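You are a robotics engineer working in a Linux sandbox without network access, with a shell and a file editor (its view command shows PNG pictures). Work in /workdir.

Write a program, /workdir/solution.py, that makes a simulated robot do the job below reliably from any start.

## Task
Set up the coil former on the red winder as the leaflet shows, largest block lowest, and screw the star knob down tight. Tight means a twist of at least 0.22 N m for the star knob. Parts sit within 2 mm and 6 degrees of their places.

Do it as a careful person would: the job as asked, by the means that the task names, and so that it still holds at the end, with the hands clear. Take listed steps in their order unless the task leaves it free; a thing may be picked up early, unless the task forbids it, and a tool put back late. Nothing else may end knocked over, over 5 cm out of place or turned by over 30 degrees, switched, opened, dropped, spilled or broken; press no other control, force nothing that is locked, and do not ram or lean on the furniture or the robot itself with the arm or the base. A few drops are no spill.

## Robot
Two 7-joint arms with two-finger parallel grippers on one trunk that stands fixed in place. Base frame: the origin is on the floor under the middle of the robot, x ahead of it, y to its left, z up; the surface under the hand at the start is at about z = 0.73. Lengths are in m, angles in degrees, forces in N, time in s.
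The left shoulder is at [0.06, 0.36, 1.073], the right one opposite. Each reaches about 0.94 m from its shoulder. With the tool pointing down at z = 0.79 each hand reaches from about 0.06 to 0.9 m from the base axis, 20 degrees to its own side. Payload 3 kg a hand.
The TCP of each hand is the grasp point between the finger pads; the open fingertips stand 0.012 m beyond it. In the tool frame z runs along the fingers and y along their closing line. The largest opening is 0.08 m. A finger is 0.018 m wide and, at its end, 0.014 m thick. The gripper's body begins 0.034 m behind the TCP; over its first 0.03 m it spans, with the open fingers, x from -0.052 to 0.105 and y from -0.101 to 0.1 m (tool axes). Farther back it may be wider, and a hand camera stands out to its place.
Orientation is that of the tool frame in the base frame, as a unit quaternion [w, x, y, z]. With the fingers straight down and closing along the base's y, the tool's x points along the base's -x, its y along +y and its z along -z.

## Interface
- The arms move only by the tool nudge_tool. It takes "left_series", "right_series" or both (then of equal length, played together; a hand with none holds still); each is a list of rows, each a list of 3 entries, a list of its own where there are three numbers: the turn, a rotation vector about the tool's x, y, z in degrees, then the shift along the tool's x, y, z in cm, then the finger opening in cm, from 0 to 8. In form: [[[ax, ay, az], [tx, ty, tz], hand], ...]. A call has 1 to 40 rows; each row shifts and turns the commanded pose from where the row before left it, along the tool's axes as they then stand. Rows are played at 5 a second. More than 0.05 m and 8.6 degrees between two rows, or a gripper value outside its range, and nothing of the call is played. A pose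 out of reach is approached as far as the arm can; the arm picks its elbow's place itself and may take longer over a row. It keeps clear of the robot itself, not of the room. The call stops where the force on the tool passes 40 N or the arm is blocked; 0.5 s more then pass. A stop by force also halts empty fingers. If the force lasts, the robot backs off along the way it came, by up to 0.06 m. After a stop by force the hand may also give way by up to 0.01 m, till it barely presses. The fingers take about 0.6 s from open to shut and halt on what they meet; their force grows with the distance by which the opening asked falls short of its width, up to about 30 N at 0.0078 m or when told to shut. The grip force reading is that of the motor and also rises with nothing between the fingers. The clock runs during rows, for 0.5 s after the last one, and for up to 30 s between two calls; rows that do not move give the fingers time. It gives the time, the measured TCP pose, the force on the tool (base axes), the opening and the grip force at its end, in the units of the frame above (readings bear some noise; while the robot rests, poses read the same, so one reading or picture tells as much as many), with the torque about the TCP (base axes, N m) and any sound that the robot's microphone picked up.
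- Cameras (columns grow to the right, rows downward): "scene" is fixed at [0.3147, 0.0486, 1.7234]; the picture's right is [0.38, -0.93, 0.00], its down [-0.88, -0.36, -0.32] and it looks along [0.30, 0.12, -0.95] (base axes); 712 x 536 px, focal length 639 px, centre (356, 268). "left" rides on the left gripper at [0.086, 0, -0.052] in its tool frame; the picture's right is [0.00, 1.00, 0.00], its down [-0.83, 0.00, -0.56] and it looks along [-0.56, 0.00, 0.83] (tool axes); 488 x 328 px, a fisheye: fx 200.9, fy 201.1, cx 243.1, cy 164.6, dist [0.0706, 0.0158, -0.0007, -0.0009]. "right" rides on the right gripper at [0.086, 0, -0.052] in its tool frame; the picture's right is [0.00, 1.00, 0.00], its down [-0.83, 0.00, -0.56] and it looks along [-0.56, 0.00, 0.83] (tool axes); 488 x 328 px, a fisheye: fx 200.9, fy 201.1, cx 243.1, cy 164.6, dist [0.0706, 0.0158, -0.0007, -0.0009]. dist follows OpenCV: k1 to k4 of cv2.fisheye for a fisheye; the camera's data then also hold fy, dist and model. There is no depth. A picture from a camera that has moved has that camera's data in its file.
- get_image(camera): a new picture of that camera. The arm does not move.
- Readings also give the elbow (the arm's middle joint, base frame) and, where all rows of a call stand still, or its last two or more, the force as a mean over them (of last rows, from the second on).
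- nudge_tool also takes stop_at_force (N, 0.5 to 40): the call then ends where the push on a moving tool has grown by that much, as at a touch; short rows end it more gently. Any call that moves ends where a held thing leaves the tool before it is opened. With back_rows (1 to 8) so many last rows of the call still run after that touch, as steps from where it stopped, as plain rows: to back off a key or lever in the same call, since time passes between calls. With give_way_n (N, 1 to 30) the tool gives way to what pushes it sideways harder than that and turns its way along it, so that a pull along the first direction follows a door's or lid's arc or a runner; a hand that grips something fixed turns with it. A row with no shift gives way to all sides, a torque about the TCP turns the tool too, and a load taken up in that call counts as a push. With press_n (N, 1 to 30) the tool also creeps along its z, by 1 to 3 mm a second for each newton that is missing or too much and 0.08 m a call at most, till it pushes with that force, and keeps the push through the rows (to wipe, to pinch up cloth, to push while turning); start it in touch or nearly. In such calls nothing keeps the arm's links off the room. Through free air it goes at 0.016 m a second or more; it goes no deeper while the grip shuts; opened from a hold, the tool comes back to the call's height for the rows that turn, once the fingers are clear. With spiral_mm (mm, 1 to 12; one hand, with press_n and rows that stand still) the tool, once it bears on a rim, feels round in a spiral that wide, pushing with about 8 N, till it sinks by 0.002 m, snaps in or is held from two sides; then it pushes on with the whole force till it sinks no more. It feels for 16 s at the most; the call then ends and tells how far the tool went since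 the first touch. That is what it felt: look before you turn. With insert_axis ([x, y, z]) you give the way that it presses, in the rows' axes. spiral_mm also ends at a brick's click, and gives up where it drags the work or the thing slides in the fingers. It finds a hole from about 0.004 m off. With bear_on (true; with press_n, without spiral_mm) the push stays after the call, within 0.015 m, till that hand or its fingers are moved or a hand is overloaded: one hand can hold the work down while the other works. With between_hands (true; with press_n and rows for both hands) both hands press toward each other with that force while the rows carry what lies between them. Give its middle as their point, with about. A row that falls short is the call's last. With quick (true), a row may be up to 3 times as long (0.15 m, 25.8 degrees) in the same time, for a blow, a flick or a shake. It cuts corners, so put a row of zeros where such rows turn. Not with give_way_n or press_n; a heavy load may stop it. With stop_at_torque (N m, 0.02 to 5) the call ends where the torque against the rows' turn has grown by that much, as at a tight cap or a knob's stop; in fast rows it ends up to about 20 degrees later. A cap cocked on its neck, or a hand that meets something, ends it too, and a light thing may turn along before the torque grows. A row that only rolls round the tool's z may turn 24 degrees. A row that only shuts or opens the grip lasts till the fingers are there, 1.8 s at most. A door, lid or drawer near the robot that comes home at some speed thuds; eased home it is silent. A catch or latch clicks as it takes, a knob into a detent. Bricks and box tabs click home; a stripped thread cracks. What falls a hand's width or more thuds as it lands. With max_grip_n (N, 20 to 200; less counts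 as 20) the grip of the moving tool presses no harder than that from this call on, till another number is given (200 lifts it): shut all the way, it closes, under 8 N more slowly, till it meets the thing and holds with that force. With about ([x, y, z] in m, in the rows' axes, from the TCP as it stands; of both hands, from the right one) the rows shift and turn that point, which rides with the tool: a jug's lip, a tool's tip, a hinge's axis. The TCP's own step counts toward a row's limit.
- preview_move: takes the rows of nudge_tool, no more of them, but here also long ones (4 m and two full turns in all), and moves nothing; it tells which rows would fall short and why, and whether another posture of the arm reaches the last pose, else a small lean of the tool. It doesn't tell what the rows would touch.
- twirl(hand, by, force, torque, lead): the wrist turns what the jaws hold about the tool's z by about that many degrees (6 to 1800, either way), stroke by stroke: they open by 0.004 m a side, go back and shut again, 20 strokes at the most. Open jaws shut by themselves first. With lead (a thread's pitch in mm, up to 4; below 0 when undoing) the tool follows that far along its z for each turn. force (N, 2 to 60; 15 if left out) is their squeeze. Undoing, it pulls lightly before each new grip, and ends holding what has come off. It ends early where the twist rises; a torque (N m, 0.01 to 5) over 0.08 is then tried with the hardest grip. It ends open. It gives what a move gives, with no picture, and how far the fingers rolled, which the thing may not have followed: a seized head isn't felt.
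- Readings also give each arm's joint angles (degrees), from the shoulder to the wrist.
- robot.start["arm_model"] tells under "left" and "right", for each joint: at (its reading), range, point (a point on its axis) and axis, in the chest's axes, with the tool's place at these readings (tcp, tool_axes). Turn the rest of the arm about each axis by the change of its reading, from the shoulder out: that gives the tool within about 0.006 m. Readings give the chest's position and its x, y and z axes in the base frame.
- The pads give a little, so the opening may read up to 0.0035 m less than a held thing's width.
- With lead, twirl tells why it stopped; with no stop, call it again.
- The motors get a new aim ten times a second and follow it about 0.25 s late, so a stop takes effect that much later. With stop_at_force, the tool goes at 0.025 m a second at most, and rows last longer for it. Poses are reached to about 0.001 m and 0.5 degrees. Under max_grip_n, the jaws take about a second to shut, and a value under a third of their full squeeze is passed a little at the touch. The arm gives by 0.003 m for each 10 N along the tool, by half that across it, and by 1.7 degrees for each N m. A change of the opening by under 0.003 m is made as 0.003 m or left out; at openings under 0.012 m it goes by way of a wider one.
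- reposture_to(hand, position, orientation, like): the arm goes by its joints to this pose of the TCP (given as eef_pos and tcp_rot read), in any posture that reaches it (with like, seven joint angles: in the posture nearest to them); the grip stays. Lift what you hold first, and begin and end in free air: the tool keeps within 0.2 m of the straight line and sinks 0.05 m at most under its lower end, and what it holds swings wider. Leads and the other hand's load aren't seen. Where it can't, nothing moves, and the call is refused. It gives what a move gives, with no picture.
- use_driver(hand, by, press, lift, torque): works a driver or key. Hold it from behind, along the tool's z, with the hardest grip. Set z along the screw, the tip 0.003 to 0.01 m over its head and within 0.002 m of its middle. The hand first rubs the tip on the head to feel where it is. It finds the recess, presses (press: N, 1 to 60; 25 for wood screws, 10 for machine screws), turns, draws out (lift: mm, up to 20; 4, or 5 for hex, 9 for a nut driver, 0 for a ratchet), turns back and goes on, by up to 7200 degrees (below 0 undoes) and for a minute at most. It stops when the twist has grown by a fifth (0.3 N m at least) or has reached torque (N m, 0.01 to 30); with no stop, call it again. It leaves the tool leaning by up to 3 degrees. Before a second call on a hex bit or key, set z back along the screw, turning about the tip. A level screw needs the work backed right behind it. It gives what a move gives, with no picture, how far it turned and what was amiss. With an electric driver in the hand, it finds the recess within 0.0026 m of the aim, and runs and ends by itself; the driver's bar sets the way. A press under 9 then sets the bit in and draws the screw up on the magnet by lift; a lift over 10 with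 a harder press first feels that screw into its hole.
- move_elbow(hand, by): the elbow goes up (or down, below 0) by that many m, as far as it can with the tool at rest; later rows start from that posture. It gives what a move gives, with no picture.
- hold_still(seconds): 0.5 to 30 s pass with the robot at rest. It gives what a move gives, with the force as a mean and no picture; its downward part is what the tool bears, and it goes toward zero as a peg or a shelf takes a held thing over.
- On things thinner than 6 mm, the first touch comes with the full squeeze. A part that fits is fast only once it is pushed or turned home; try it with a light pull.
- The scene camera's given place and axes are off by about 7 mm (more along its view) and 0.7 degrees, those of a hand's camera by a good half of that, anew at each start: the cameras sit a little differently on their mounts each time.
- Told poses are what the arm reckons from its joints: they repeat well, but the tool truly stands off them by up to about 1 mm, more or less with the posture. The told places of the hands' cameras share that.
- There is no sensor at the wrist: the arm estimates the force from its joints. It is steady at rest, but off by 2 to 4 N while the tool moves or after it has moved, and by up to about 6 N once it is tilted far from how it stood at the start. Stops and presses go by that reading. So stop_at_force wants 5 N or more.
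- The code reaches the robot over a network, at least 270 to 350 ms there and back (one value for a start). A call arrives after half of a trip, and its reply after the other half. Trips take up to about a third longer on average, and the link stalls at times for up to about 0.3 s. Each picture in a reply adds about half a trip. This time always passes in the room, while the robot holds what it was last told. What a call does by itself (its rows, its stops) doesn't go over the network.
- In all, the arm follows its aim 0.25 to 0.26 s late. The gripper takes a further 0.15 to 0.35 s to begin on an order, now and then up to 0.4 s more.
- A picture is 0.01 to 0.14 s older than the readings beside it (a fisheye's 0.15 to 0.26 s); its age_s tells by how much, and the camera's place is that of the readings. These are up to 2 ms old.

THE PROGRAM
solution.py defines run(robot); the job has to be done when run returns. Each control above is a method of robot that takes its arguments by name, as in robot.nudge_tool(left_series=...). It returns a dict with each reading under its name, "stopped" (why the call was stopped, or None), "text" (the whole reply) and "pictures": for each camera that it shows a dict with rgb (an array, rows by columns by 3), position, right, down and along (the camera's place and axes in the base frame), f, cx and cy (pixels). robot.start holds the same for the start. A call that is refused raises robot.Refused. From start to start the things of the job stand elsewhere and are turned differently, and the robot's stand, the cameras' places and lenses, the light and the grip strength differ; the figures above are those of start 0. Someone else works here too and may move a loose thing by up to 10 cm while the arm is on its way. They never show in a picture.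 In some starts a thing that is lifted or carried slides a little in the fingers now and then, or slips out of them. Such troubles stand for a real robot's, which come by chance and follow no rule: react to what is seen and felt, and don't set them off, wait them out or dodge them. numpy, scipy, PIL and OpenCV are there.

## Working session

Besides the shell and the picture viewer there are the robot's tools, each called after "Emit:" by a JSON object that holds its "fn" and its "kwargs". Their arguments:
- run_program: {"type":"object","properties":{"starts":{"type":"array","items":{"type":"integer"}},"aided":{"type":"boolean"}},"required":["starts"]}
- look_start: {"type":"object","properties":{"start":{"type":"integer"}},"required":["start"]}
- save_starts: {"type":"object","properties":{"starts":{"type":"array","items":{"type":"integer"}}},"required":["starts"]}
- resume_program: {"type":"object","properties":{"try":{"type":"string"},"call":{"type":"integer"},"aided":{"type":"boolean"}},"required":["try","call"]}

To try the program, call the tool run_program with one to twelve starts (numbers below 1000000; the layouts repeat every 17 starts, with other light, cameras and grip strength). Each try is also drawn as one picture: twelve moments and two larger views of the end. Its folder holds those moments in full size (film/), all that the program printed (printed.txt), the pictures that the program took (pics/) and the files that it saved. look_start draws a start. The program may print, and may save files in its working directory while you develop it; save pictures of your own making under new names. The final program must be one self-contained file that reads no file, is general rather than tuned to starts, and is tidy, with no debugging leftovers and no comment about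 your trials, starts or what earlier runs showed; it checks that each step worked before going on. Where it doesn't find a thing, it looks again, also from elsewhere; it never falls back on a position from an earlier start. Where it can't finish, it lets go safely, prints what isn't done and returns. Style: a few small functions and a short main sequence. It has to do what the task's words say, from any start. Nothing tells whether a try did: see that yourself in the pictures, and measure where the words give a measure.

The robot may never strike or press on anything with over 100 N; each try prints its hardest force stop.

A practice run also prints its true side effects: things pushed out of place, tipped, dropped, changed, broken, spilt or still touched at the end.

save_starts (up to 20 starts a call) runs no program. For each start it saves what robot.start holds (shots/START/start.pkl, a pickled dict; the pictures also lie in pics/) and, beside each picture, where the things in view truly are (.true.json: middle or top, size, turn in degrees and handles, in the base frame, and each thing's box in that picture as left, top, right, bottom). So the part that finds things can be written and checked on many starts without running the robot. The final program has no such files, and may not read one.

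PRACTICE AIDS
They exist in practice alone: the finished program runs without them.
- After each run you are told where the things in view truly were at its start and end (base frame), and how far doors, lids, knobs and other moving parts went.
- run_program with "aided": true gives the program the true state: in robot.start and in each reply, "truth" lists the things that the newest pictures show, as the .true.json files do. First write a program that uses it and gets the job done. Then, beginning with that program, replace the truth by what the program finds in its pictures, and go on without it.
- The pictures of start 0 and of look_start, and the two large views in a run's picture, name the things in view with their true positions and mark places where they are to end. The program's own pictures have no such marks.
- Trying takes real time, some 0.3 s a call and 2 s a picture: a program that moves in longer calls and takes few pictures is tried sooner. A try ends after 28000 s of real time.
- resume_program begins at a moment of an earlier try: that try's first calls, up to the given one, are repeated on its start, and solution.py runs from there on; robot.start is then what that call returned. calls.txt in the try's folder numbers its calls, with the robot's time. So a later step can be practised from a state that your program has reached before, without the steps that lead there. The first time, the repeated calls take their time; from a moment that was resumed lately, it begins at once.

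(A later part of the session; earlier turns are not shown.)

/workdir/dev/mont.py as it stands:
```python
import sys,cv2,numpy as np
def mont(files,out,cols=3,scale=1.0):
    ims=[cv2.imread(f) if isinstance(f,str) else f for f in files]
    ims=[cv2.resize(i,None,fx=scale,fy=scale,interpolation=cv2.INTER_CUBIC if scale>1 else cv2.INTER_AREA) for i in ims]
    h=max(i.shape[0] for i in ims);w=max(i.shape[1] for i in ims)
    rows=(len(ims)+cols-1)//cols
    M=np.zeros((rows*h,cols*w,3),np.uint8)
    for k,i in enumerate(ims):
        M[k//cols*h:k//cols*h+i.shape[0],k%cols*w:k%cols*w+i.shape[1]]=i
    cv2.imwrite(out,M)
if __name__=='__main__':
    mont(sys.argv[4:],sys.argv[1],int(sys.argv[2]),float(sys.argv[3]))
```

View /workdir/dev/m1.png

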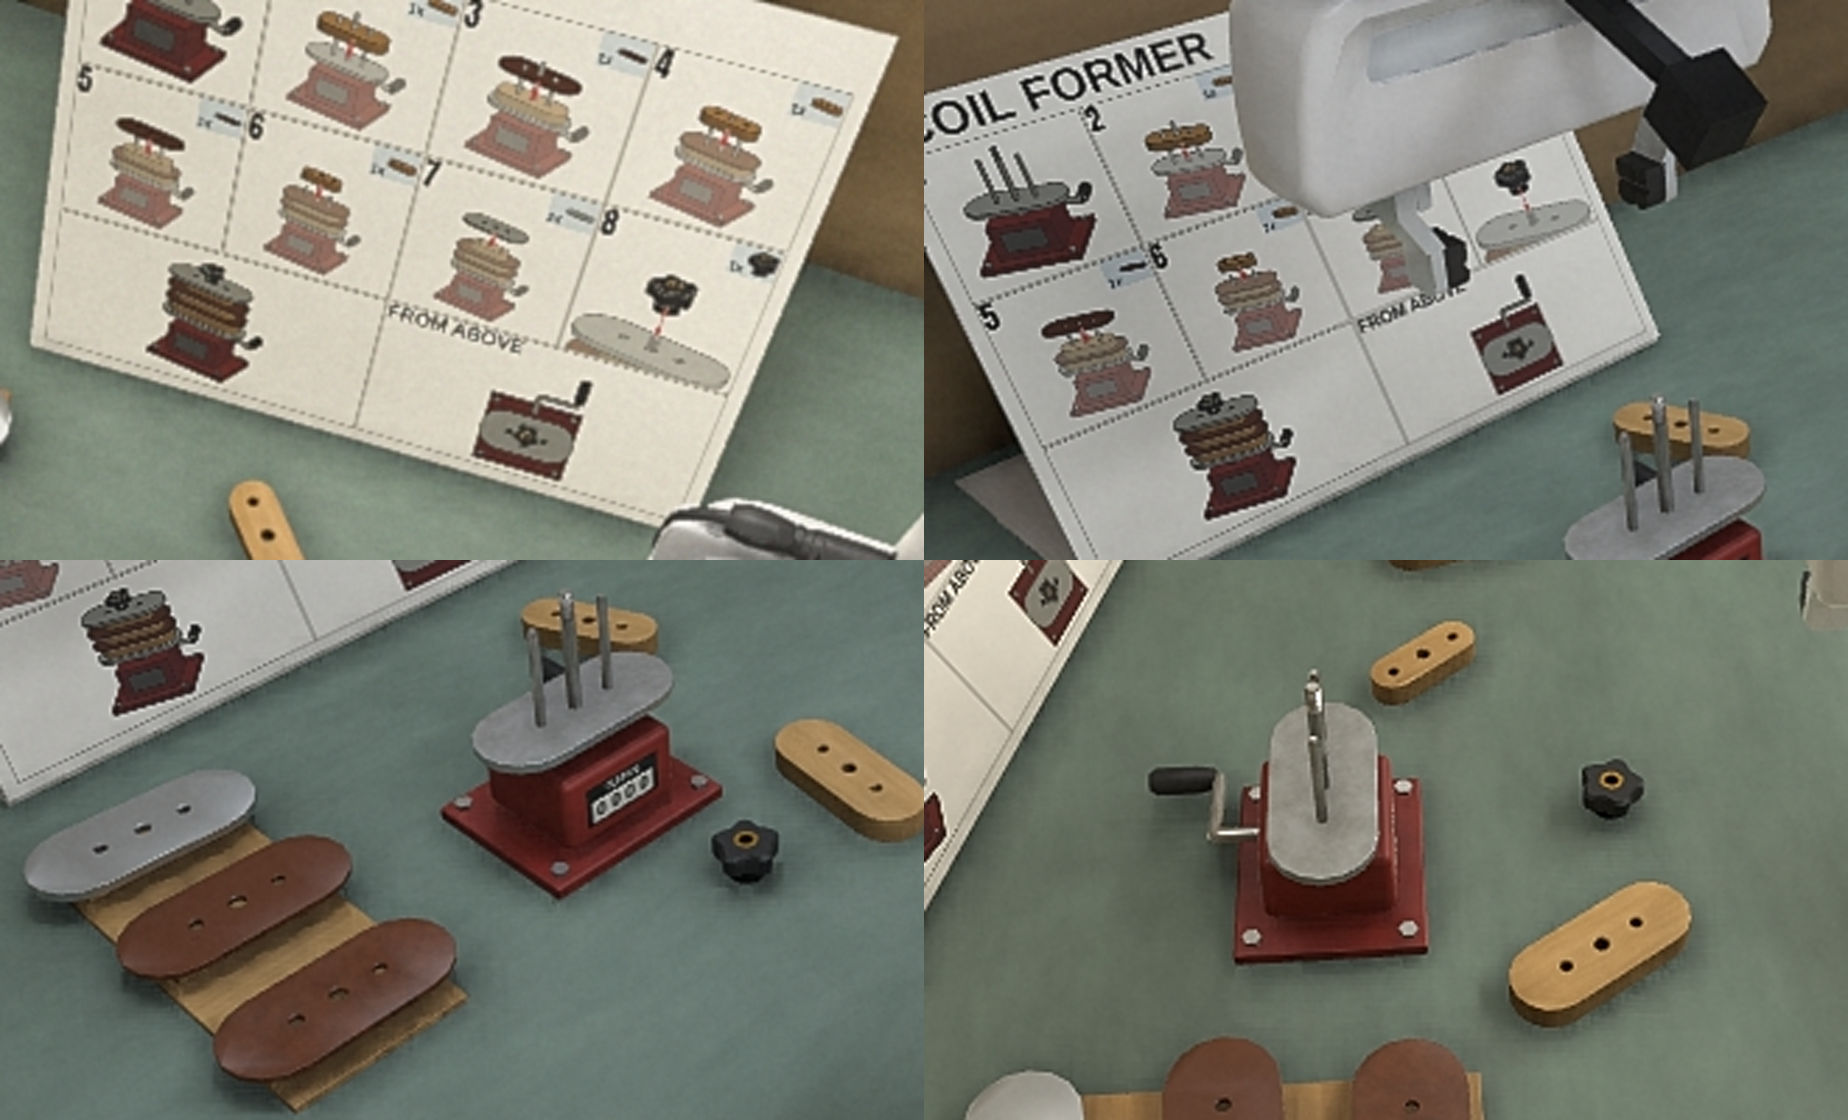

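View /workdir/dev/m2.png

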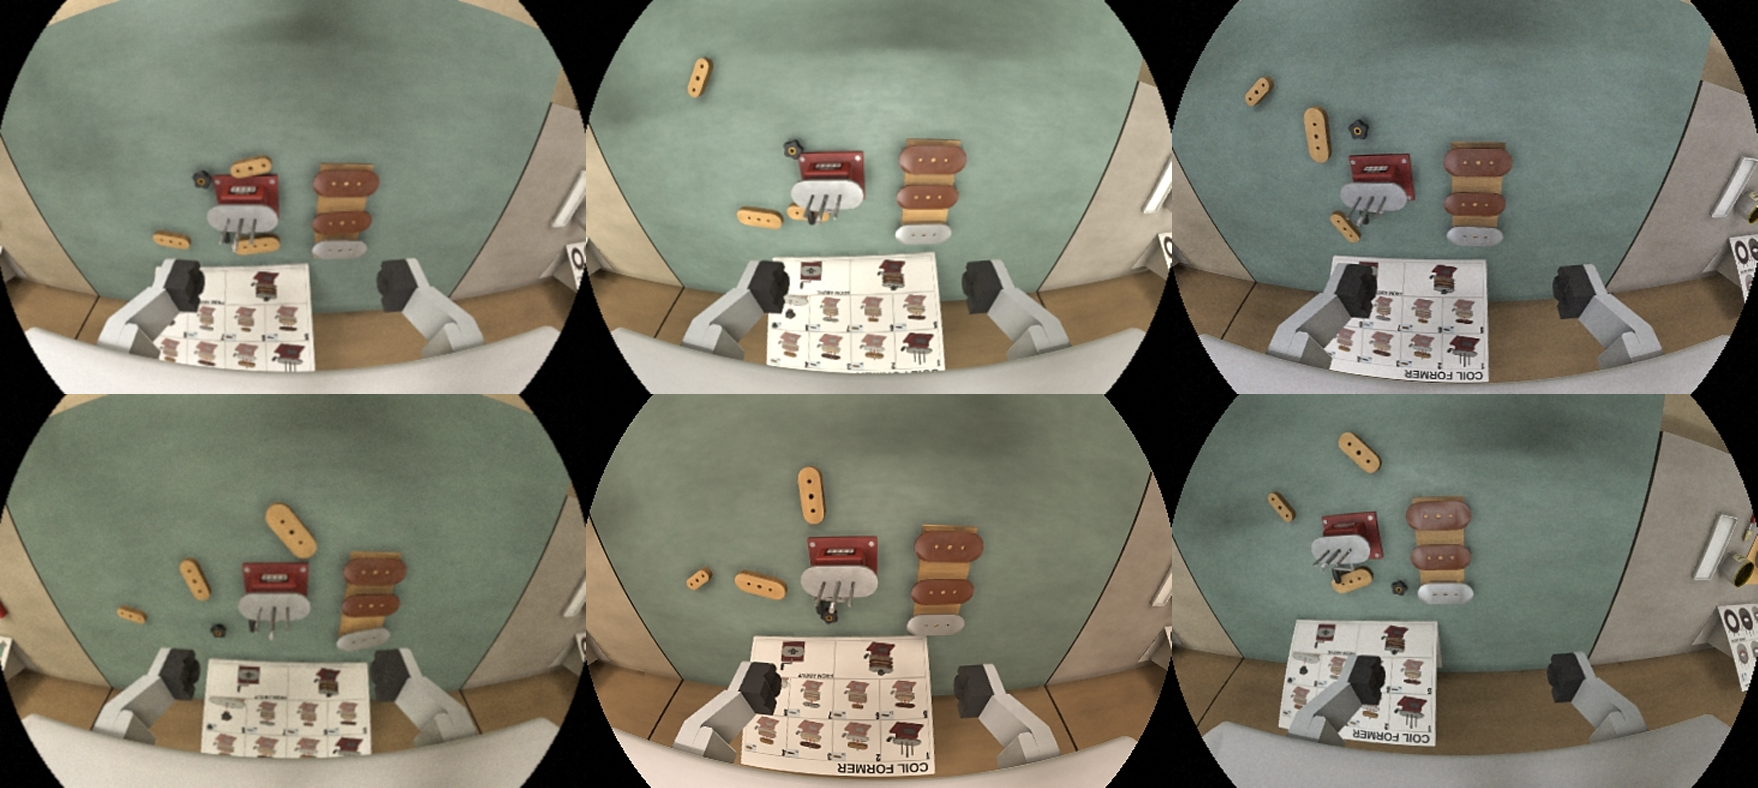

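```bash
cd /workdir; cat > solution.py <<'E'
import numpy as np, pickle, time
from scipy.spatial.transform import Rotation as Rot
DOWN=np.diag([-1.,1,-1])
def down(yaw,pitch=0,roll=0): return Rot.from_euler('z',yaw,degrees=True).as_matrix()@DOWN@Rot.from_euler('YX',[pitch,roll],degrees=True).as_matrix()
def pose(s,h):
    q=s[h+'_tcp_rot']; return np.array(s[h+'_eef_pos']),Rot.from_quat([*q[1:],q[0]]).as_matrix()
def run(robot):
    S=[robot.start]; log=[]
    def go(h,p,R,w=8,**kw):
        p0,R0=pose(S[0],h); rv=Rot.from_matrix(R0.T@R).as_rotvec(degrees=True)
        n=int(max(np.linalg.norm(np.array(p)-p0)/0.04,np.linalg.norm(rv)/8))+1
        rows=[];Rk=R0
        for i in range(n):
            rows.append([list(rv/n),list(Rk.T@(np.array(p)-p0)/n*100),w]); Rk=Rk@Rot.from_rotvec(rv/n,degrees=True).as_matrix()
        t=time.time()
        S[0]=robot.nudge_tool(**{h+'_series':rows},**kw)
        p1,R1=pose(S[0],h)
        print('go',n,np.round((p1-p)*1000,1),np.round(Rot.from_matrix(R.T@R1).as_rotvec(degrees=True),2),S[0]['stopped'],S[0]['time'],list(S[0].get('pictures',{})),S[0][h+'_joint angles'],S[0][h+'_contact_force'],round(time.time()-t,2))
    def snap(h):
        r=robot.get_image(camera=h); log.append(r); print('  snap',r['time'],r.get(h+'_eef_pos'))
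    print(robot.start.get('truth'))
    W=np.array([0.65,0.22,0])
    go('left',W+[0,0,1.0],down(0)); print(S[0]['text']); snap('left'); print(log[-1]['text'])
    for yaw,d,z,pitch in [(0,0,0.93,0),(45,0,0.93,0),(90,0,0.93,0),(90,0.06,0.93,0),(90,0.08,1.0,0),(-45,0,0.93,0),(-90,0,0.93,0),(-90,0.06,0.93,0),(-90,0.08,1.0,0),(0,0.08,0.93,0)]:
        R=down(yaw,pitch)
        go('left',W+[0,0,z]-R[:,0]*d,R); snap('left')
    for p,yaw in [([0.56,0.20,0.93],0),([0.56,0.20,0.84],0),([0.56,0.18,0.80],0),([0.55,0.41,0.86],0),([0.62,0.41,0.80],0),([0.80,0.41,0.80],0),([0.72,0.38,0.86],-90),([0.65,0.33,0.84],-90)]:
        go('left',p,down(yaw)); snap('left')
    for w in [6,4,2,0]:
        go('left',p,down(yaw),w); go('left',p,down(yaw),w); snap('left'); print(S[0]['left_width'])
    go('left',[0.5,0.4,1.05],down(0))
    r=robot.preview_move(left_series=[[[0,0,0],[-38,7,30],8]]); print(r)
    snap('scene')
    pickle.dump(log,open('log.pkl','wb'))
E
```

```text
(no output)
```

Emit:
{"fn": "run_program", "kwargs": {"starts": [0], "aided": true}}

```text
start 0: the program crashed; ended at 2 s after 2 calls; force stops 0; side effects: none; picture: runs/002_start0/film.png
truly, at the start (base frame, m): large former block middle [0.525, 0.168, 0.738], turned 59.0 degrees; divider plate middle [0.585, 0.407, 0.746], turned -93.0 degrees; medium former block middle [0.611, -0.022, 0.738], turned 86.0 degrees; divider plate middle [0.68, 0.41, 0.746], turned -90.0 degrees; small former block middle [0.768, 0.176, 0.738], turned 43.0 degrees; cheek plate middle [0.77, 0.41, 0.747], turned -90.0 degrees; star knob middle [0.691, -0.051, 0.741], turned 172.0 degrees
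truly, at the end (base frame, m): large former block middle [0.525, 0.168, 0.738], turned 59.0 degrees; divider plate middle [0.585, 0.407, 0.746], turned -93.0 degrees; medium former block middle [0.611, -0.022, 0.738], turned 86.0 degrees; divider plate middle [0.68, 0.41, 0.746], turned -90.0 degrees; small former block middle [0.768, 0.176, 0.738], turned 43.0 degrees; cheek plate middle [0.77, 0.41, 0.747], turned -90.0 degrees; star knob middle [0.691, -0.051, 0.741], turned 172.0 degrees; leaflet middle [0.95, 0.16, 0.863], turned -86.0 degrees
yaw': 59.0, 'tilt': 0, 'foot_top_z': [0.73, 0.746]}, {'name': 'divider plate', 'centre': [0.585, 0.407, 0.746], 'size': [0.128, 0.058, 0.004], 'yaw': -93.0, 'tilt': 0, 'foot_top_z': [0.744, 0.748]}, {'name': 'medium former block', 'centre': [0.611, -0.022, 0.738], 'size': [0.094, 0.036, 0.016], 'yaw': 86.0, 'tilt': 0, 'foot_top_z': [0.73, 0.746]}, {'name': 'divider plate', 'centre': [0.68, 0.41, 0.746], 'size': [0.128, 0.058, 0.004], 'yaw': -90.0, 'tilt': 0, 'foot_top_z': [0.744, 0.748]}, {'name': 'small former block', 'centre': [0.768, 0.176, 0.738], 'size': [0.076, 0.028, 0.016], 'yaw': 43.0, 'tilt': 0, 'foot_top_z': [0.73, 0.746]}, {'name': 'cheek plate', 'centre': [0.77, 0.41, 0.747], 'size': [0.128, 0.058, 0.006], 'yaw': -90.0, 'tilt': 0, 'foot_top_z': [0.744, 0.75]}, {'name': 'star knob', 'centre': [0.691, -0.051, 0.741], 'size': [0.037, 0.035, 0.023], 'yaw': 172.0, 'tilt': 0, 'foot_top_z': [0.73, 0.753]}]
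go 5 [-0.5 -0.9 -0.4] [-0.11  0.11 -0.11] None 1.7 [] [7.1, 14.2, 6.7, 110.9, -2.1, 55.2, 15.0] [0.0, 0.0, 1.0] 1.19
time: 1.7
left_eef_pos: [0.6495, 0.2191, 0.9996]
left_tcp_rot: [-0.001, -0.001, 1.0, 0.001]
left_contact_force: [0.0, 0.0, 1.0]
left_moment: [0.07, -0.04, 0.03]
left_width: 0.08
left_gripper_force: 0.0
left_joint angles: [7.1, 14.2, 6.7, 110.9, -2.1, 55.2, 15.0]
left_elbow: [0.2137, 0.3311, 1.3589]
right_eef_pos: [0.5789, -0.0982, 1.143]
right_tcp_rot: [0.001, 0.0, 1.0, 0.0]
right_contact_force: [0.7, 0.9, 0.4]
right_moment: [-0.08, 0.02, -0.05]
right_width: 0.08
right_gripper_force: 0.2
right_joint angles: [22.8, 3.5, 4.1, 103.5, -0.2, 72.9, 26.9]
right_elbow: [0.1509, -0.315, 1.383]
left joints allow a turn about the tool's z of: [230.0, -110.0]
chest position: [-0.0, 0.0001, 1.0731]
chest axes: [[1.0, -0.0001, 0.0002], [0.0001, 1.0, -0.0001], [-0.0002, 0.0001, 1.0]]
Traceback (most recent call last):
  File "solution.py", line 23, in run
    go('left',W+[0,0,1.0],down(0)); print(S[0]['text']); snap('left'); print(log[-1]['text'])
                                                         ~~~~^^^^^^^^
  File "solution.py", line 20, in snap
    r=robot.get_image(camera=h); log.append(r); print('  snap',r['time'],r.get(h+'_eef_pos'))
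                                                               ~^^^^^^^^
KeyError: 'time'
```

```bash
cd /workdir; python3 - <<'E'
s=open('solution.py').read()
s=s.replace("r=robot.get_image(camera=h); log.append(r); print('  snap',r['time'],r.get(h+'_eef_pos'))","S[0]=robot.hold_still(seconds=0.5); r=robot.get_image(camera=h); log.append((S[0],r)); print('  snap',S[0]['time'],S[0]['left_eef_pos'],S[0]['left_tcp_rot'])")
s=s.replace("print(robot.start.get('truth'))","pass").replace("print(S[0]['text']); snap('left'); print(log[-1]['text'])","snap('left'); print(log[-1][1].keys(),log[-1][1]['text'])")
open('solution.py','w').write(s)
E
```

```text
(no output)
```

Emit:
{"fn": "run_program", "kwargs": {"starts": [0], "aided": true}}

```text
start 0: the program ran to its end; ended at 95 s after 77 calls; force stops 0; side effects: none; picture: runs/003_start0/film.png
truly, at the start (base frame, m): large former block middle [0.525, 0.168, 0.738], turned 59.0 degrees; divider plate middle [0.585, 0.407, 0.746], turned -93.0 degrees; medium former block middle [0.611, -0.022, 0.738], turned 86.0 degrees; divider plate middle [0.68, 0.41, 0.746], turned -90.0 degrees; small former block middle [0.768, 0.176, 0.738], turned 43.0 degrees; cheek plate middle [0.77, 0.41, 0.747], turned -90.0 degrees; star knob middle [0.691, -0.051, 0.741], turned 172.0 degrees
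truly, at the end (base frame, m): large former block middle [0.525, 0.168, 0.738], turned 59.0 degrees; divider plate middle [0.585, 0.407, 0.746], turned -93.0 degrees; medium former block middle [0.611, -0.022, 0.738], turned 86.0 degrees; divider plate middle [0.68, 0.41, 0.746], turned -90.0 degrees; small former block middle [0.768, 0.176, 0.738], turned 43.0 degrees; cheek plate middle [0.77, 0.41, 0.747], turned -90.0 degrees; star knob middle [0.691, -0.051, 0.741], turned 172.0 degrees
.3  0.  -0.1] [0.16 0.   0.  ] None 77.3 [] [-15.0, 28.6, 17.8, 117.9, -14.5, 35.7, -77.4] [1.4, -0.1, -0.4] 0.99
go 1 [ 0.3  0.  -0.1] [0.16 0.   0.  ] None 78.4 [] [-15.0, 28.6, 17.8, 117.9, -14.5, 35.7, -77.4] [1.3, 0.0, -0.3] 0.66
  snap 79.7 [0.6503, 0.33, 0.8399] [-0.001, 0.707, 0.707, -0.001]
0.04
go 1 [ 0.3 -0.4  1.1] [-0.41 -0.08  0.  ] None 81.8 [] [-15.1, 28.3, 17.9, 118.4, -14.5, 34.9, -77.4] [0.8, 0.0, -1.1] 0.96
go 1 [-0.2  0.  -0.1] [ 0.   -0.32  0.16] None 82.8 [] [-15.3, 28.5, 18.0, 118.1, -14.2, 35.4, -77.7] [0.3, 0.2, -0.6] 0.59
  snap 84.2 [0.6497, 0.3301, 0.8398] [0.002, 0.707, 0.707, -0.002]
0.0201
go 1 [-0.3  0.  -0.2] [0.24 0.08 0.  ] None 86.2 [] [-14.8, 28.6, 17.7, 117.9, -14.7, 35.8, -77.2] [0.4, 0.3, -0.1] 0.97
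go 1 [-0.2  0.  -0.2] [0.24 0.08 0.  ] None 87.3 [] [-14.9, 28.5, 17.7, 117.9, -14.7, 35.8, -77.2] [0.3, 0.3, -0.3] 0.65
  snap 88.7 [0.6498, 0.33, 0.8398] [-0.002, 0.707, 0.707, -0.001]
0.0
go 12 [-0.7  0.3 -0.8] [ 0.11 -0.46 -0.23] None 92.3 [] [-18.4, -17.6, 12.6, 140.7, 4.7, 56.1, -8.7] [1.7, 0.1, 0.6] 2.23
{'stopped': None, 'text': 'left hand would fall short: row 1 (row 1: the arm is stretched; short by 0.033 m and 0.0 degrees; no clear posture reaches the last pose from here)', 'left hand would fall short': 'row 1 (row 1: the arm is stretched; short by 0.033 m and 0.0 degrees; no clear posture reaches the last pose from here)', 'truth': [{'name': 'large former block', 'centre': [0.525, 0.168, 0.738], 'size': [0.112, 0.044, 0.016], 'yaw': 59.0, 'tilt': 0, 'foot_top_z': [0.73, 0.746]}, {'name': 'divider plate', 'centre': [0.585, 0.407, 0.746], 'size': [0.128, 0.058, 0.004], 'yaw': -93.0, 'tilt': 0, 'foot_top_z': [0.744, 0.748]}, {'name': 'medium former block', 'centre': [0.611, -0.022, 0.738], 'size': [0.094, 0.036, 0.016], 'yaw': 86.0, 'tilt': 0, 'foot_top_z': [0.73, 0.746]}, {'name': 'divider plate', 'centre': [0.68, 0.41, 0.746], 'size': [0.128, 0.058, 0.004], 'yaw': -90.0, 'tilt': 0, 'foot_top_z': [0.744, 0.748]}, {'name': 'small former block', 'centre': [0.768, 0.176, 0.738], 'size': [0.076, 0.028, 0.016], 'yaw': 43.0, 'tilt': 0, 'foot_top_z': [0.73, 0.746]}, {'name': 'cheek plate', 'centre': [0.77, 0.41, 0.747], 'size': [0.128, 0.058, 0.006], 'yaw': -90.0, 'tilt': 0, 'foot_top_z': [0.744, 0.75]}, {'name': 'star knob', 'centre': [0.691, -0.051, 0.741], 'size': [0.037, 0.035, 0.023], 'yaw': 172.0, 'tilt': 0, 'foot_top_z': [0.73, 0.753]}], 'pictures': {}}
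  snap 94.0 [0.4994, 0.4, 1.0494] [0.004, 0.001, 1.0, 0.0]
```

```bash
cd /workdir; ls runs/003_start0 runs/003_start0/pics | head -30; cut -c1-220 runs/003_start0/printed.txt | head -44; head -5 runs/003_start0/calls.txt | cut -c1-200; F=$(ls runs/003_start0/pics/*left.png); python3 dev/mont.py dev/m1.png 4 1 $(echo $F | cut -d' ' -f2-13);  python3 dev/mont.py dev/m2.png 4 1 $(echo $F | cut -d' ' -f13-)
```

```text
runs/003_start0:
calls.txt
film
film.png
log.pkl
pics
printed.txt
solution.py

runs/003_start0/pics:
000_left.json
000_left.png
000_right.json
000_right.png
000_scene.json
000_scene.png
003_left.json
003_left.png
007_left.json
007_left.png
010_left.json
010_left.png
014_left.json
014_left.png
017_left.json
017_left.png
021_left.json
021_left.png
025_left.json
025_left.png
go 5 [-0.6 -0.8  0.3] [-0.11  0.11 -0.11] None 1.7 [] [7.1, 14.1, 6.7, 110.9, -2.1, 55.2, 15.0] [-0.1, -0.1, 1.1] 0.82
  snap 3.0 [0.6497, 0.2196, 0.9999] [0.0, -0.001, 1.0, 0.0]
dict_keys(['stopped', 'text', 'taken', 'truth', 'pictures']) taken
go 2 [0.6 0.2 0.7] [ 0.   -0.11  0.  ] None 4.7 [] [7.3, 19.8, 6.3, 113.9, -3.0, 46.4, 15.3] [0.4, 0.1, 2.0] 0.58
  snap 6.1 [0.6503, 0.2202, 0.9303] [0.0, 0.0, 1.0, 0.0]
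go 6 [-0.1 -0.2  0.5] [ 0.11  0.04 -0.03] None 8.6 [] [13.4, 19.6, 0.0, 114.2, 0.1, 46.2, 58.3] [0.9, 0.0, 0.4] 1.06
  snap 10.0 [0.65, 0.2199, 0.9306] [0.0, -0.381, 0.925, -0.001]
go 6 [ 0.2 -0.6 -0.5] [ 0.24  0.08 -0.32] None 12.5 [] [19.5, 19.8, -6.5, 114.2, 3.1, 46.0, 101.6] [0.1, -1.5, 1.0] 1.37
  snap 13.9 [0.6501, 0.2195, 0.9295] [-0.001, 0.708, -0.707, 0.002]
go 2 [-1.2  0.5  0.6] [-0.41 -0.08  0.16] None 15.6 [] [15.6, 18.2, -8.2, 116.4, 3.5, 46.1, 95.2] [-0.5, -0.6, -0.4] 0.55
  snap 17.0 [0.6491, 0.2802, 0.9307] [-0.001, -0.706, 0.708, 0.004]
go 2 [0.4 0.  0.1] [ 0.16 -0.   -0.49] None 18.7 [] [14.8, 12.0, -9.4, 114.1, 2.4, 54.0, 94.5] [0.6, 0.0, 1.5] 0.85
  snap 20.0 [0.6503, 0.3001, 1.0] [-0.001, 0.71, -0.704, 0.001]
go 17 [-0.7  0.   0.1] [ 0.23 -0.34  0.54] None 24.8 [] [4.9, 19.7, 8.8, 114.3, -3.7, 46.2, -29.7] [2.1, 0.6, 0.5] 1.72
  snap 26.1 [0.6495, 0.2201, 0.9303] [0.002, 0.384, 0.923, -0.003]
go 6 [ 0.5  0.  -0.5] [-0.    0.32  0.16] None 28.7 [] [-0.9, 20.5, 15.0, 113.9, -7.5, 46.6, -71.8] [1.3, 0.1, 0.6] 1.31
  snap 30.0 [0.6506, 0.2198, 0.9296] [-0.002, 0.707, 0.707, 0.002]
go 2 [-0.6 -0.1  0.4] [-0.    0.32  0.  ] None 31.8 [] [3.8, 22.9, 16.2, 110.1, -8.9, 48.2, -65.4] [1.0, 0.6, 0.0] 0.63
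  snap 33.2 [0.6493, 0.1605, 0.9301] [-0.002, 0.707, 0.707, 0.002]
go 2 [-0.1 -0.7  0.2] [ 0.24 -0.41  0.  ] None 35.0 [] [4.1, 18.7, 17.9, 105.3, -6.2, 57.0, -65.5] [0.8, 0.6, -0.7] 0.88
  snap 36.3 [0.65, 0.1395, 1.0001] [0.002, 0.707, 0.707, -0.003]
go 12 [1.  0.8 0.2] [ 0.   -0.23  0.11] None 40.0 [] [10.7, 32.2, 1.2, 94.0, -0.8, 53.7, 12.1] [0.3, 0.8, 0.6] 2.11
  snap 41.4 [0.731, 0.2207, 0.9303] [0.002, 0.001, 1.0, 0.0]
go 5 [-0.8 -1.1  0.5] [-0.23  0.    0.  ] None 43.7 [] [14.5, 7.7, 3.4, 131.7, -1.0, 40.7, 18.7] [1.6, -0.9, 0.1] 1.25
  snap 45.0 [0.5594, 0.2001, 0.9306] [-0.002, 0.0, 1.0, 0.002]
go 3 [ 0.3 -0.8  0.2] [0.23 0.11 0.  ] None 46.9 [] [14.5, 19.1, 3.1, 132.2, -1.6, 28.7, 18.8] [-0.5, -1.2, 0.3] 0.97
  snap 48.3 [0.5602, 0.1994, 0.8403] [-0.001, 0.0, 1.0, -0.002]
go 2 [-0.3  0.  -0.4] [ 0.   -0.11  0.  ] None 50.0 [] [16.9, 25.5, 2.6, 130.4, -2.9, 24.1, 22.0] [0.0, -0.4, -0.6] 0.88
  snap 51.3 [0.5597, 0.1799, 0.7998] [0.002, 0.0, 1.0, 0.0]
go 6 [ 0.2 -0.7 -0.1] [ 0.23 -0.23  0.11] None 53.9 [] [-4.0, 12.3, -1.7, 139.2, 1.2, 28.4, -6.8] [1.2, -0.4, 0.5] 0.94
  snap 55.2 [0.5503, 0.4098, 0.8596] [0.002, 0.0, 1.0, 0.0]
go 3 [-0.7 -0.4 -0.6] [0.11 0.46 0.  ] None 57.2 [] [-3.7, 28.9, -1.3, 123.5, 1.5, 28.1, -6.2] [1.2, -0.1, 1.2] 1.0
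  snap 58.5 [0.6193, 0.4096, 0.7994] [-0.003, 0.0, 1.0, -0.001]
go 5 [ 0.6  0.2 -0.4] [-0.11  0.34  0.  ] None 61.0 [] [-3.0, 54.9, -1.2, 74.4, 1.1, 50.9, -4.4] [0.2, -1.6, -0.3] 1.34
  snap 62.3 [0.8004, 0.4104, 0.8] [-0.001, 0.0, 1.0, 0.001]
go 12 [-0.4  0.1  0.8] [-0.16  0.16  0.32] None 66.0 [] [-16.9, 35.6, 16.8, 101.7, -14.1, 44.5, -83.2] [1.5, 0.6, 0.2] 2.2
  snap 67.4 [0.7196, 0.38, 0.8605] [0.0, 0.707, 0.707, 0.001]
go 3 [-0.7  0.5 -0.2] [-0.    0.16 -0.08] None 69.3 [] [-15.0, 28.4, 17.7, 118.3, -14.6, 35.3, -77.2] [1.2, 0.2, 0.1] 1.02
  snap 70.7 [0.6504, 0.3299, 0.8398] [-0.001, 0.707, 0.707, -0.001]
go 1 [ 0.5 -0.1 -0.2] [0.16 0.   0.  ] None 72.7 [] [-15.0, 28.6, 17.8, 117.9, -14.5, 35.7, -77.3] [1.2, 0.3, -0.1] 1.14
go 1 [-1.2  0.5  0. ] [-0.32  0.16  0.  ] None 73.8 [] [-14.9, 28.2, 17.6, 118.6, -14.8, 34.9, -77.0] [1.7, -0.4, 0.3] 0.95
  snap 75.1 [0.6488, 0.3304, 0.8399] [0.001, 0.707, 0.707, 0.003]
0.0601
go 1 [ 0.3  0.  -0.1] [0.16 0.   0.  ] None 77.3 [] [-15.0, 28.6, 17.8, 117.9, -14.5, 35.7, -77.4] [1.4, -0.1, -0.4] 0.99
1 1.7 s nudge_tool
2 3.0 s hold_still
3 3.3 s get_image
4 4.7 s nudge_tool
5 6.1 s hold_still
```

View /workdir/dev/m1.png

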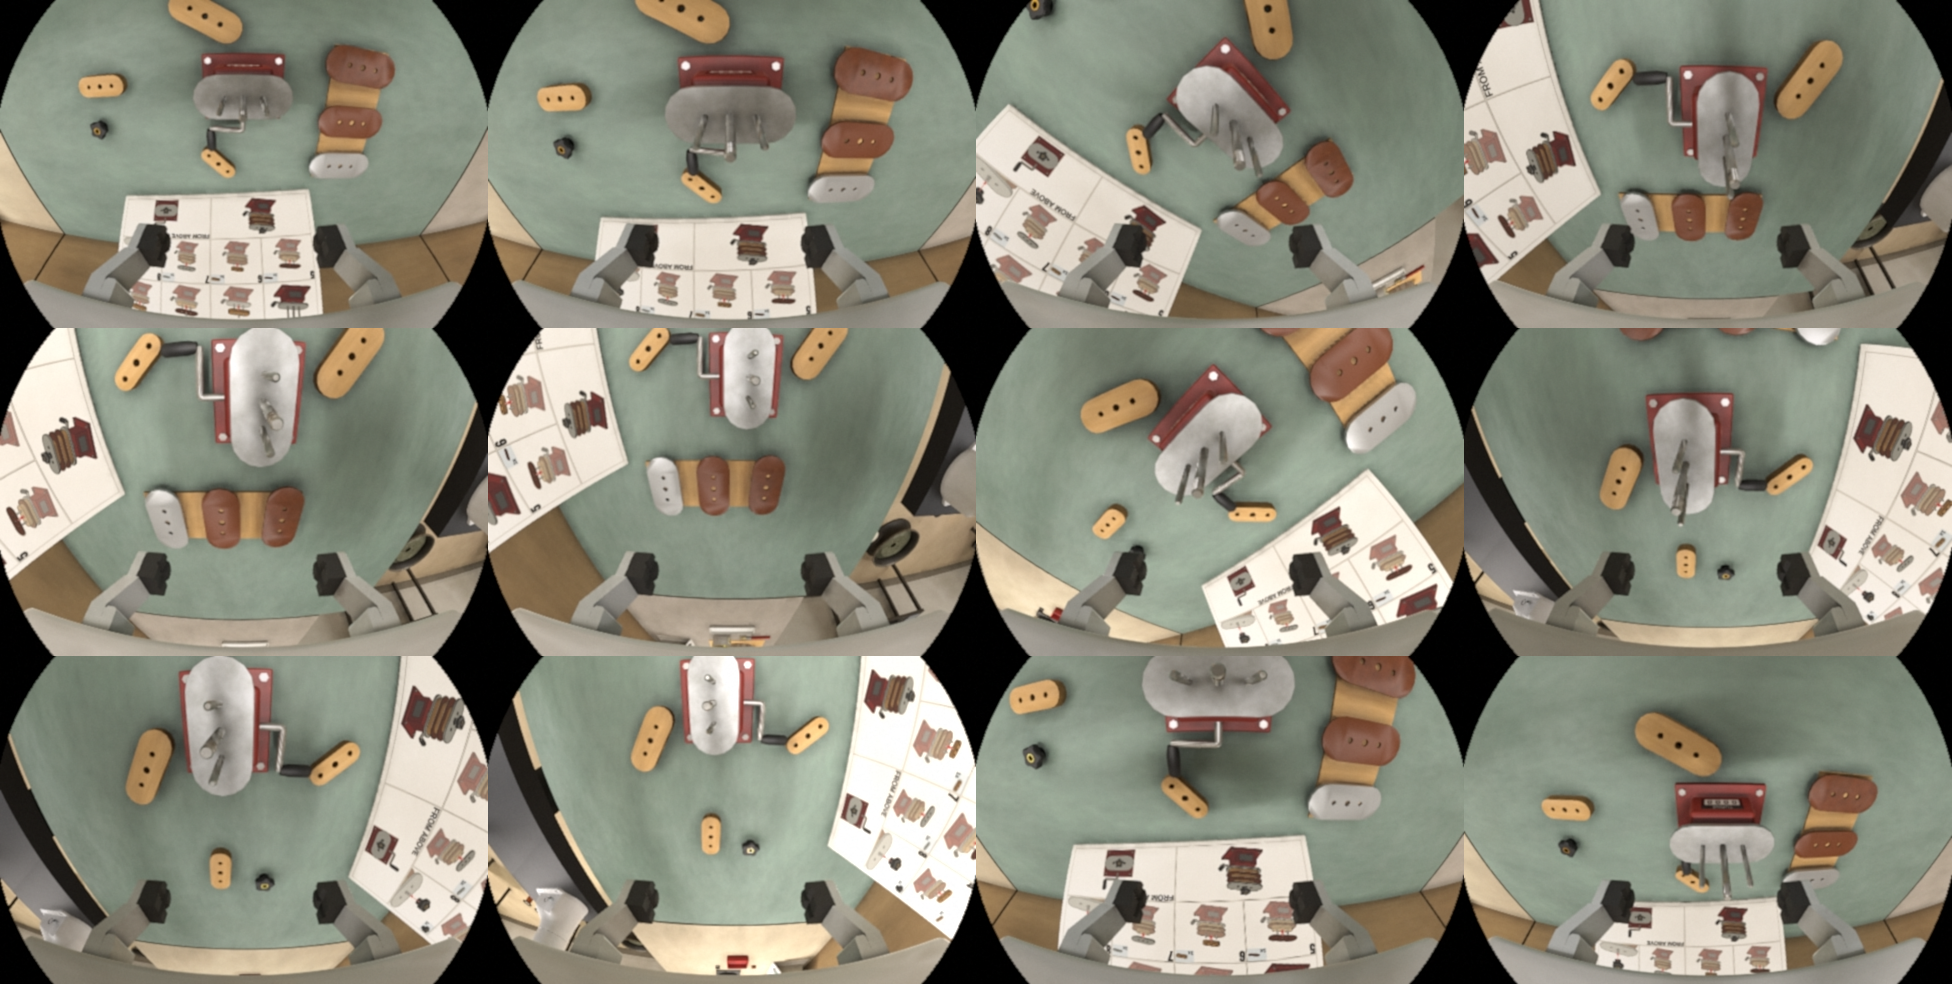

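View /workdir/dev/m2.png

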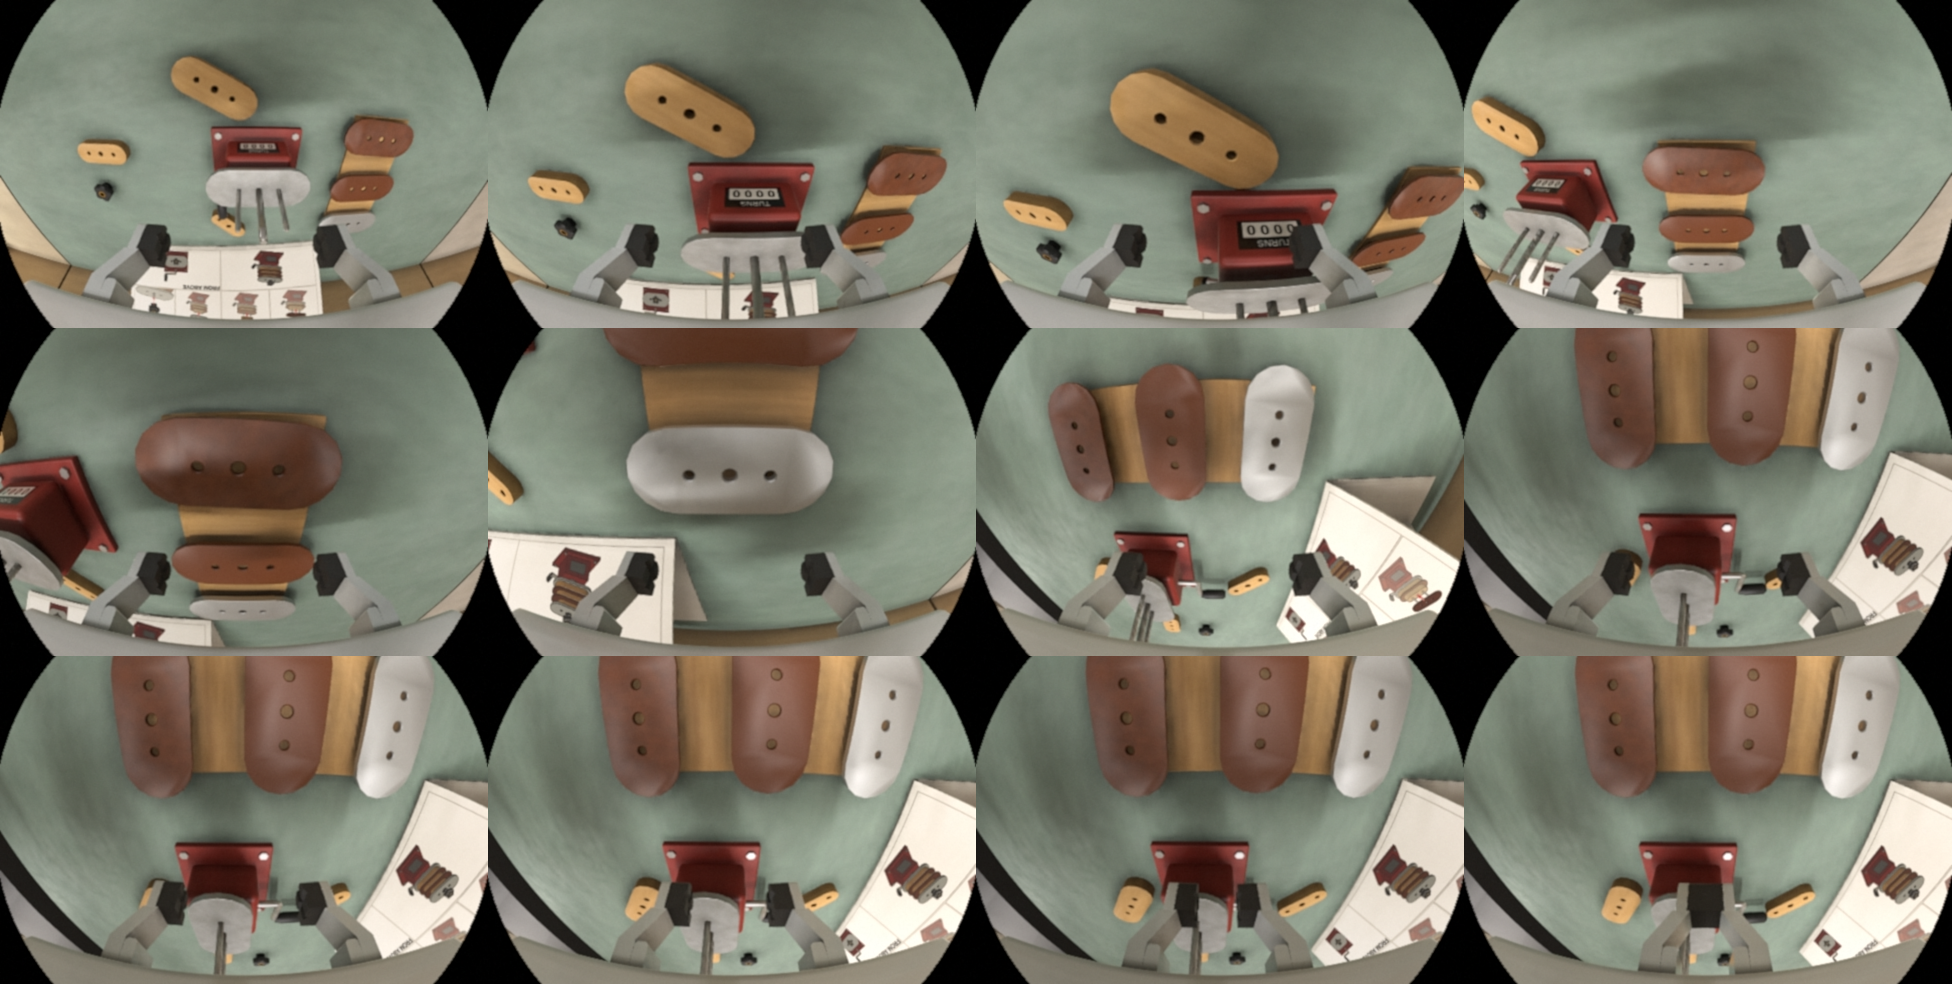

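```bash
cd /workdir; cat > dev/geo.py <<'E'
import numpy as np, cv2, pickle
from scipy.spatial.transform import Rotation as Rot
from scipy.optimize import least_squares
def T(R=np.eye(3),p=(0,0,0)):
    M=np.eye(4);M[:3,:3]=R;M[:3,3]=p;return M
def vec(v): return T(Rot.from_rotvec(v[3:6]).as_matrix(),v[:3])
def app(M,P): return np.asarray(P)@M[:3,:3].T+M[:3,3]
def told(pic):
    R=Rot.from_matrix(np.array([pic['right'],pic['down'],pic['along']]).T).as_matrix(); return T(R,pic['position'])
def tool(s,h):
    q=s[h+'_tcp_rot']; return T(Rot.from_quat([*q[1:],q[0]]).as_matrix(),s[h+'_eef_pos'])
def proj(pic,C,P):
    q=(P-C[:3,3])@C[:3,:3]
    if 'dist' not in pic: return q[...,:2]/q[...,2:]*pic['f']+[pic['cx'],pic['cy']]
    r=np.hypot(q[...,0],q[...,1])+1e-12; th=np.arctan2(r,q[...,2]); k=pic['dist']; t2=th*th
    d=th*(1+t2*(k[0]+t2*(k[1]+t2*(k[2]+t2*k[3]))))/r
    return q[...,:2]*d[...,None]*[pic['f'],pic['fy']]+[pic['cx'],pic['cy']]
def ray(pic,C,uv):
    m=(np.array(uv,float)-[pic['cx'],pic['cy']])/[pic['f'],pic.get('fy',pic['f'])]
    if 'dist' not in pic:
        v=np.array([*m,1]); return C[:3,:3]@v/np.linalg.norm(v)
    d=np.linalg.norm(m);th=d;k=pic['dist']
    for i in range(20): t2=th*th; th=d/(1+t2*(k[0]+t2*(k[1]+t2*(k[2]+t2*k[3]))))
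    return C[:3,:3]@np.array([*(m/d*np.sin(th)),np.cos(th)])
def samp(img,uv): return cv2.remap(img,uv[...,0].astype(np.float32),uv[...,1].astype(np.float32),cv2.INTER_CUBIC)
def plane(pic,C,o,ex,ey,nx,ny,res):
    g=np.mgrid[:ny,:nx]
    P=np.array(o)+(g[1][...,None]-nx/2)*res*np.array(ex)+(g[0][...,None]-ny/2)*res*np.array(ey)
    return samp(pic['rgb'],proj(pic,C,P))
E
cat > dev/t1.py <<'E'
from geo import *
from mont import mont
np.set_printoptions(precision=5,suppress=True,linewidth=150)
L=pickle.load(open('../runs/003_start0/log.pkl','rb'))
M=[np.linalg.inv(tool(s,'left'))@told(r['pictures']['left']) for s,r in L[:-1]]
print(np.mean(M,0),np.std(M,0))
for s in [1,2,5]:
    d=pickle.load(open(f'../shots/{s}/start.pkl','rb'))
    for h in ['left','right']:
        p=d['pictures'][h];print((np.linalg.inv(tool(d,h))@told(p))[:3].ravel(),p['f'],p['fy'],p['cx'],p['cy'],p['dist'])
ims=[]
for i,box in [(1,(160,40)),(12,(180,160)),(3,(180,55)),(6,(160,50)),(11,(180,115)),(22,(165,170))]:
    ims.append(L[i][1]['pictures']['left']['rgb'][box[1]:box[1]+158,box[0]:box[0]+158,::-1])
mont(ims,'m1.png',3,4)
E
cd dev; python3 t1.py
```

```text
[[-0.00123 -0.82669 -0.56265  0.08649]
 [ 1.      -0.00141 -0.00012  0.00013]
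 [-0.00069 -0.56265  0.82669 -0.05154]
 [ 0.       0.       0.       1.     ]] [[0.00074 0.00045 0.00067 0.00031]
 [0.      0.00087 0.0007  0.00022]
 [0.00084 0.00067 0.00045 0.00017]
 [0.      0.      0.      0.     ]]
[-0.00278 -0.82719 -0.56192  0.0861   1.      -0.00231 -0.00155 -0.00003 -0.00002 -0.56192  0.82719 -0.05137] 200.9 201.1 243.1 164.6 [ 0.0706  0.0158 -0.0007 -0.0009]
[-0.00083 -0.8266  -0.5628   0.0857   1.      -0.00084 -0.00024 -0.00027 -0.00027 -0.5628   0.8266  -0.0517 ] 200.9 201.1 243.1 164.6 [ 0.0706  0.0158 -0.0007 -0.0009]
[ 0.00009 -0.82675 -0.56257  0.0864   1.      -0.00028  0.00058 -0.0002  -0.00063 -0.56257  0.82675 -0.0516 ] 200.9 201.1 243.1 164.6 [ 0.0706  0.0158 -0.0007 -0.0009]
[-0.00105 -0.82633 -0.56319  0.08661  1.      -0.00131  0.00006 -0.00073 -0.00078 -0.56319  0.82633 -0.05163] 200.9 201.1 243.1 164.6 [ 0.0706  0.0158 -0.0007 -0.0009]
[-0.00057 -0.82539 -0.56457  0.08691  1.      -0.0008   0.00015  0.      -0.00058 -0.56457  0.82539 -0.05145] 200.9 201.1 243.1 164.6 [ 0.0706  0.0158 -0.0007 -0.0009]
[ 0.00077 -0.82667 -0.56268  0.0871   1.      -0.00011  0.00153 -0.00017 -0.00132 -0.56268  0.82667 -0.0516 ] 200.9 201.1 243.1 164.6 [ 0.0706  0.0158 -0.0007 -0.0009]
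```

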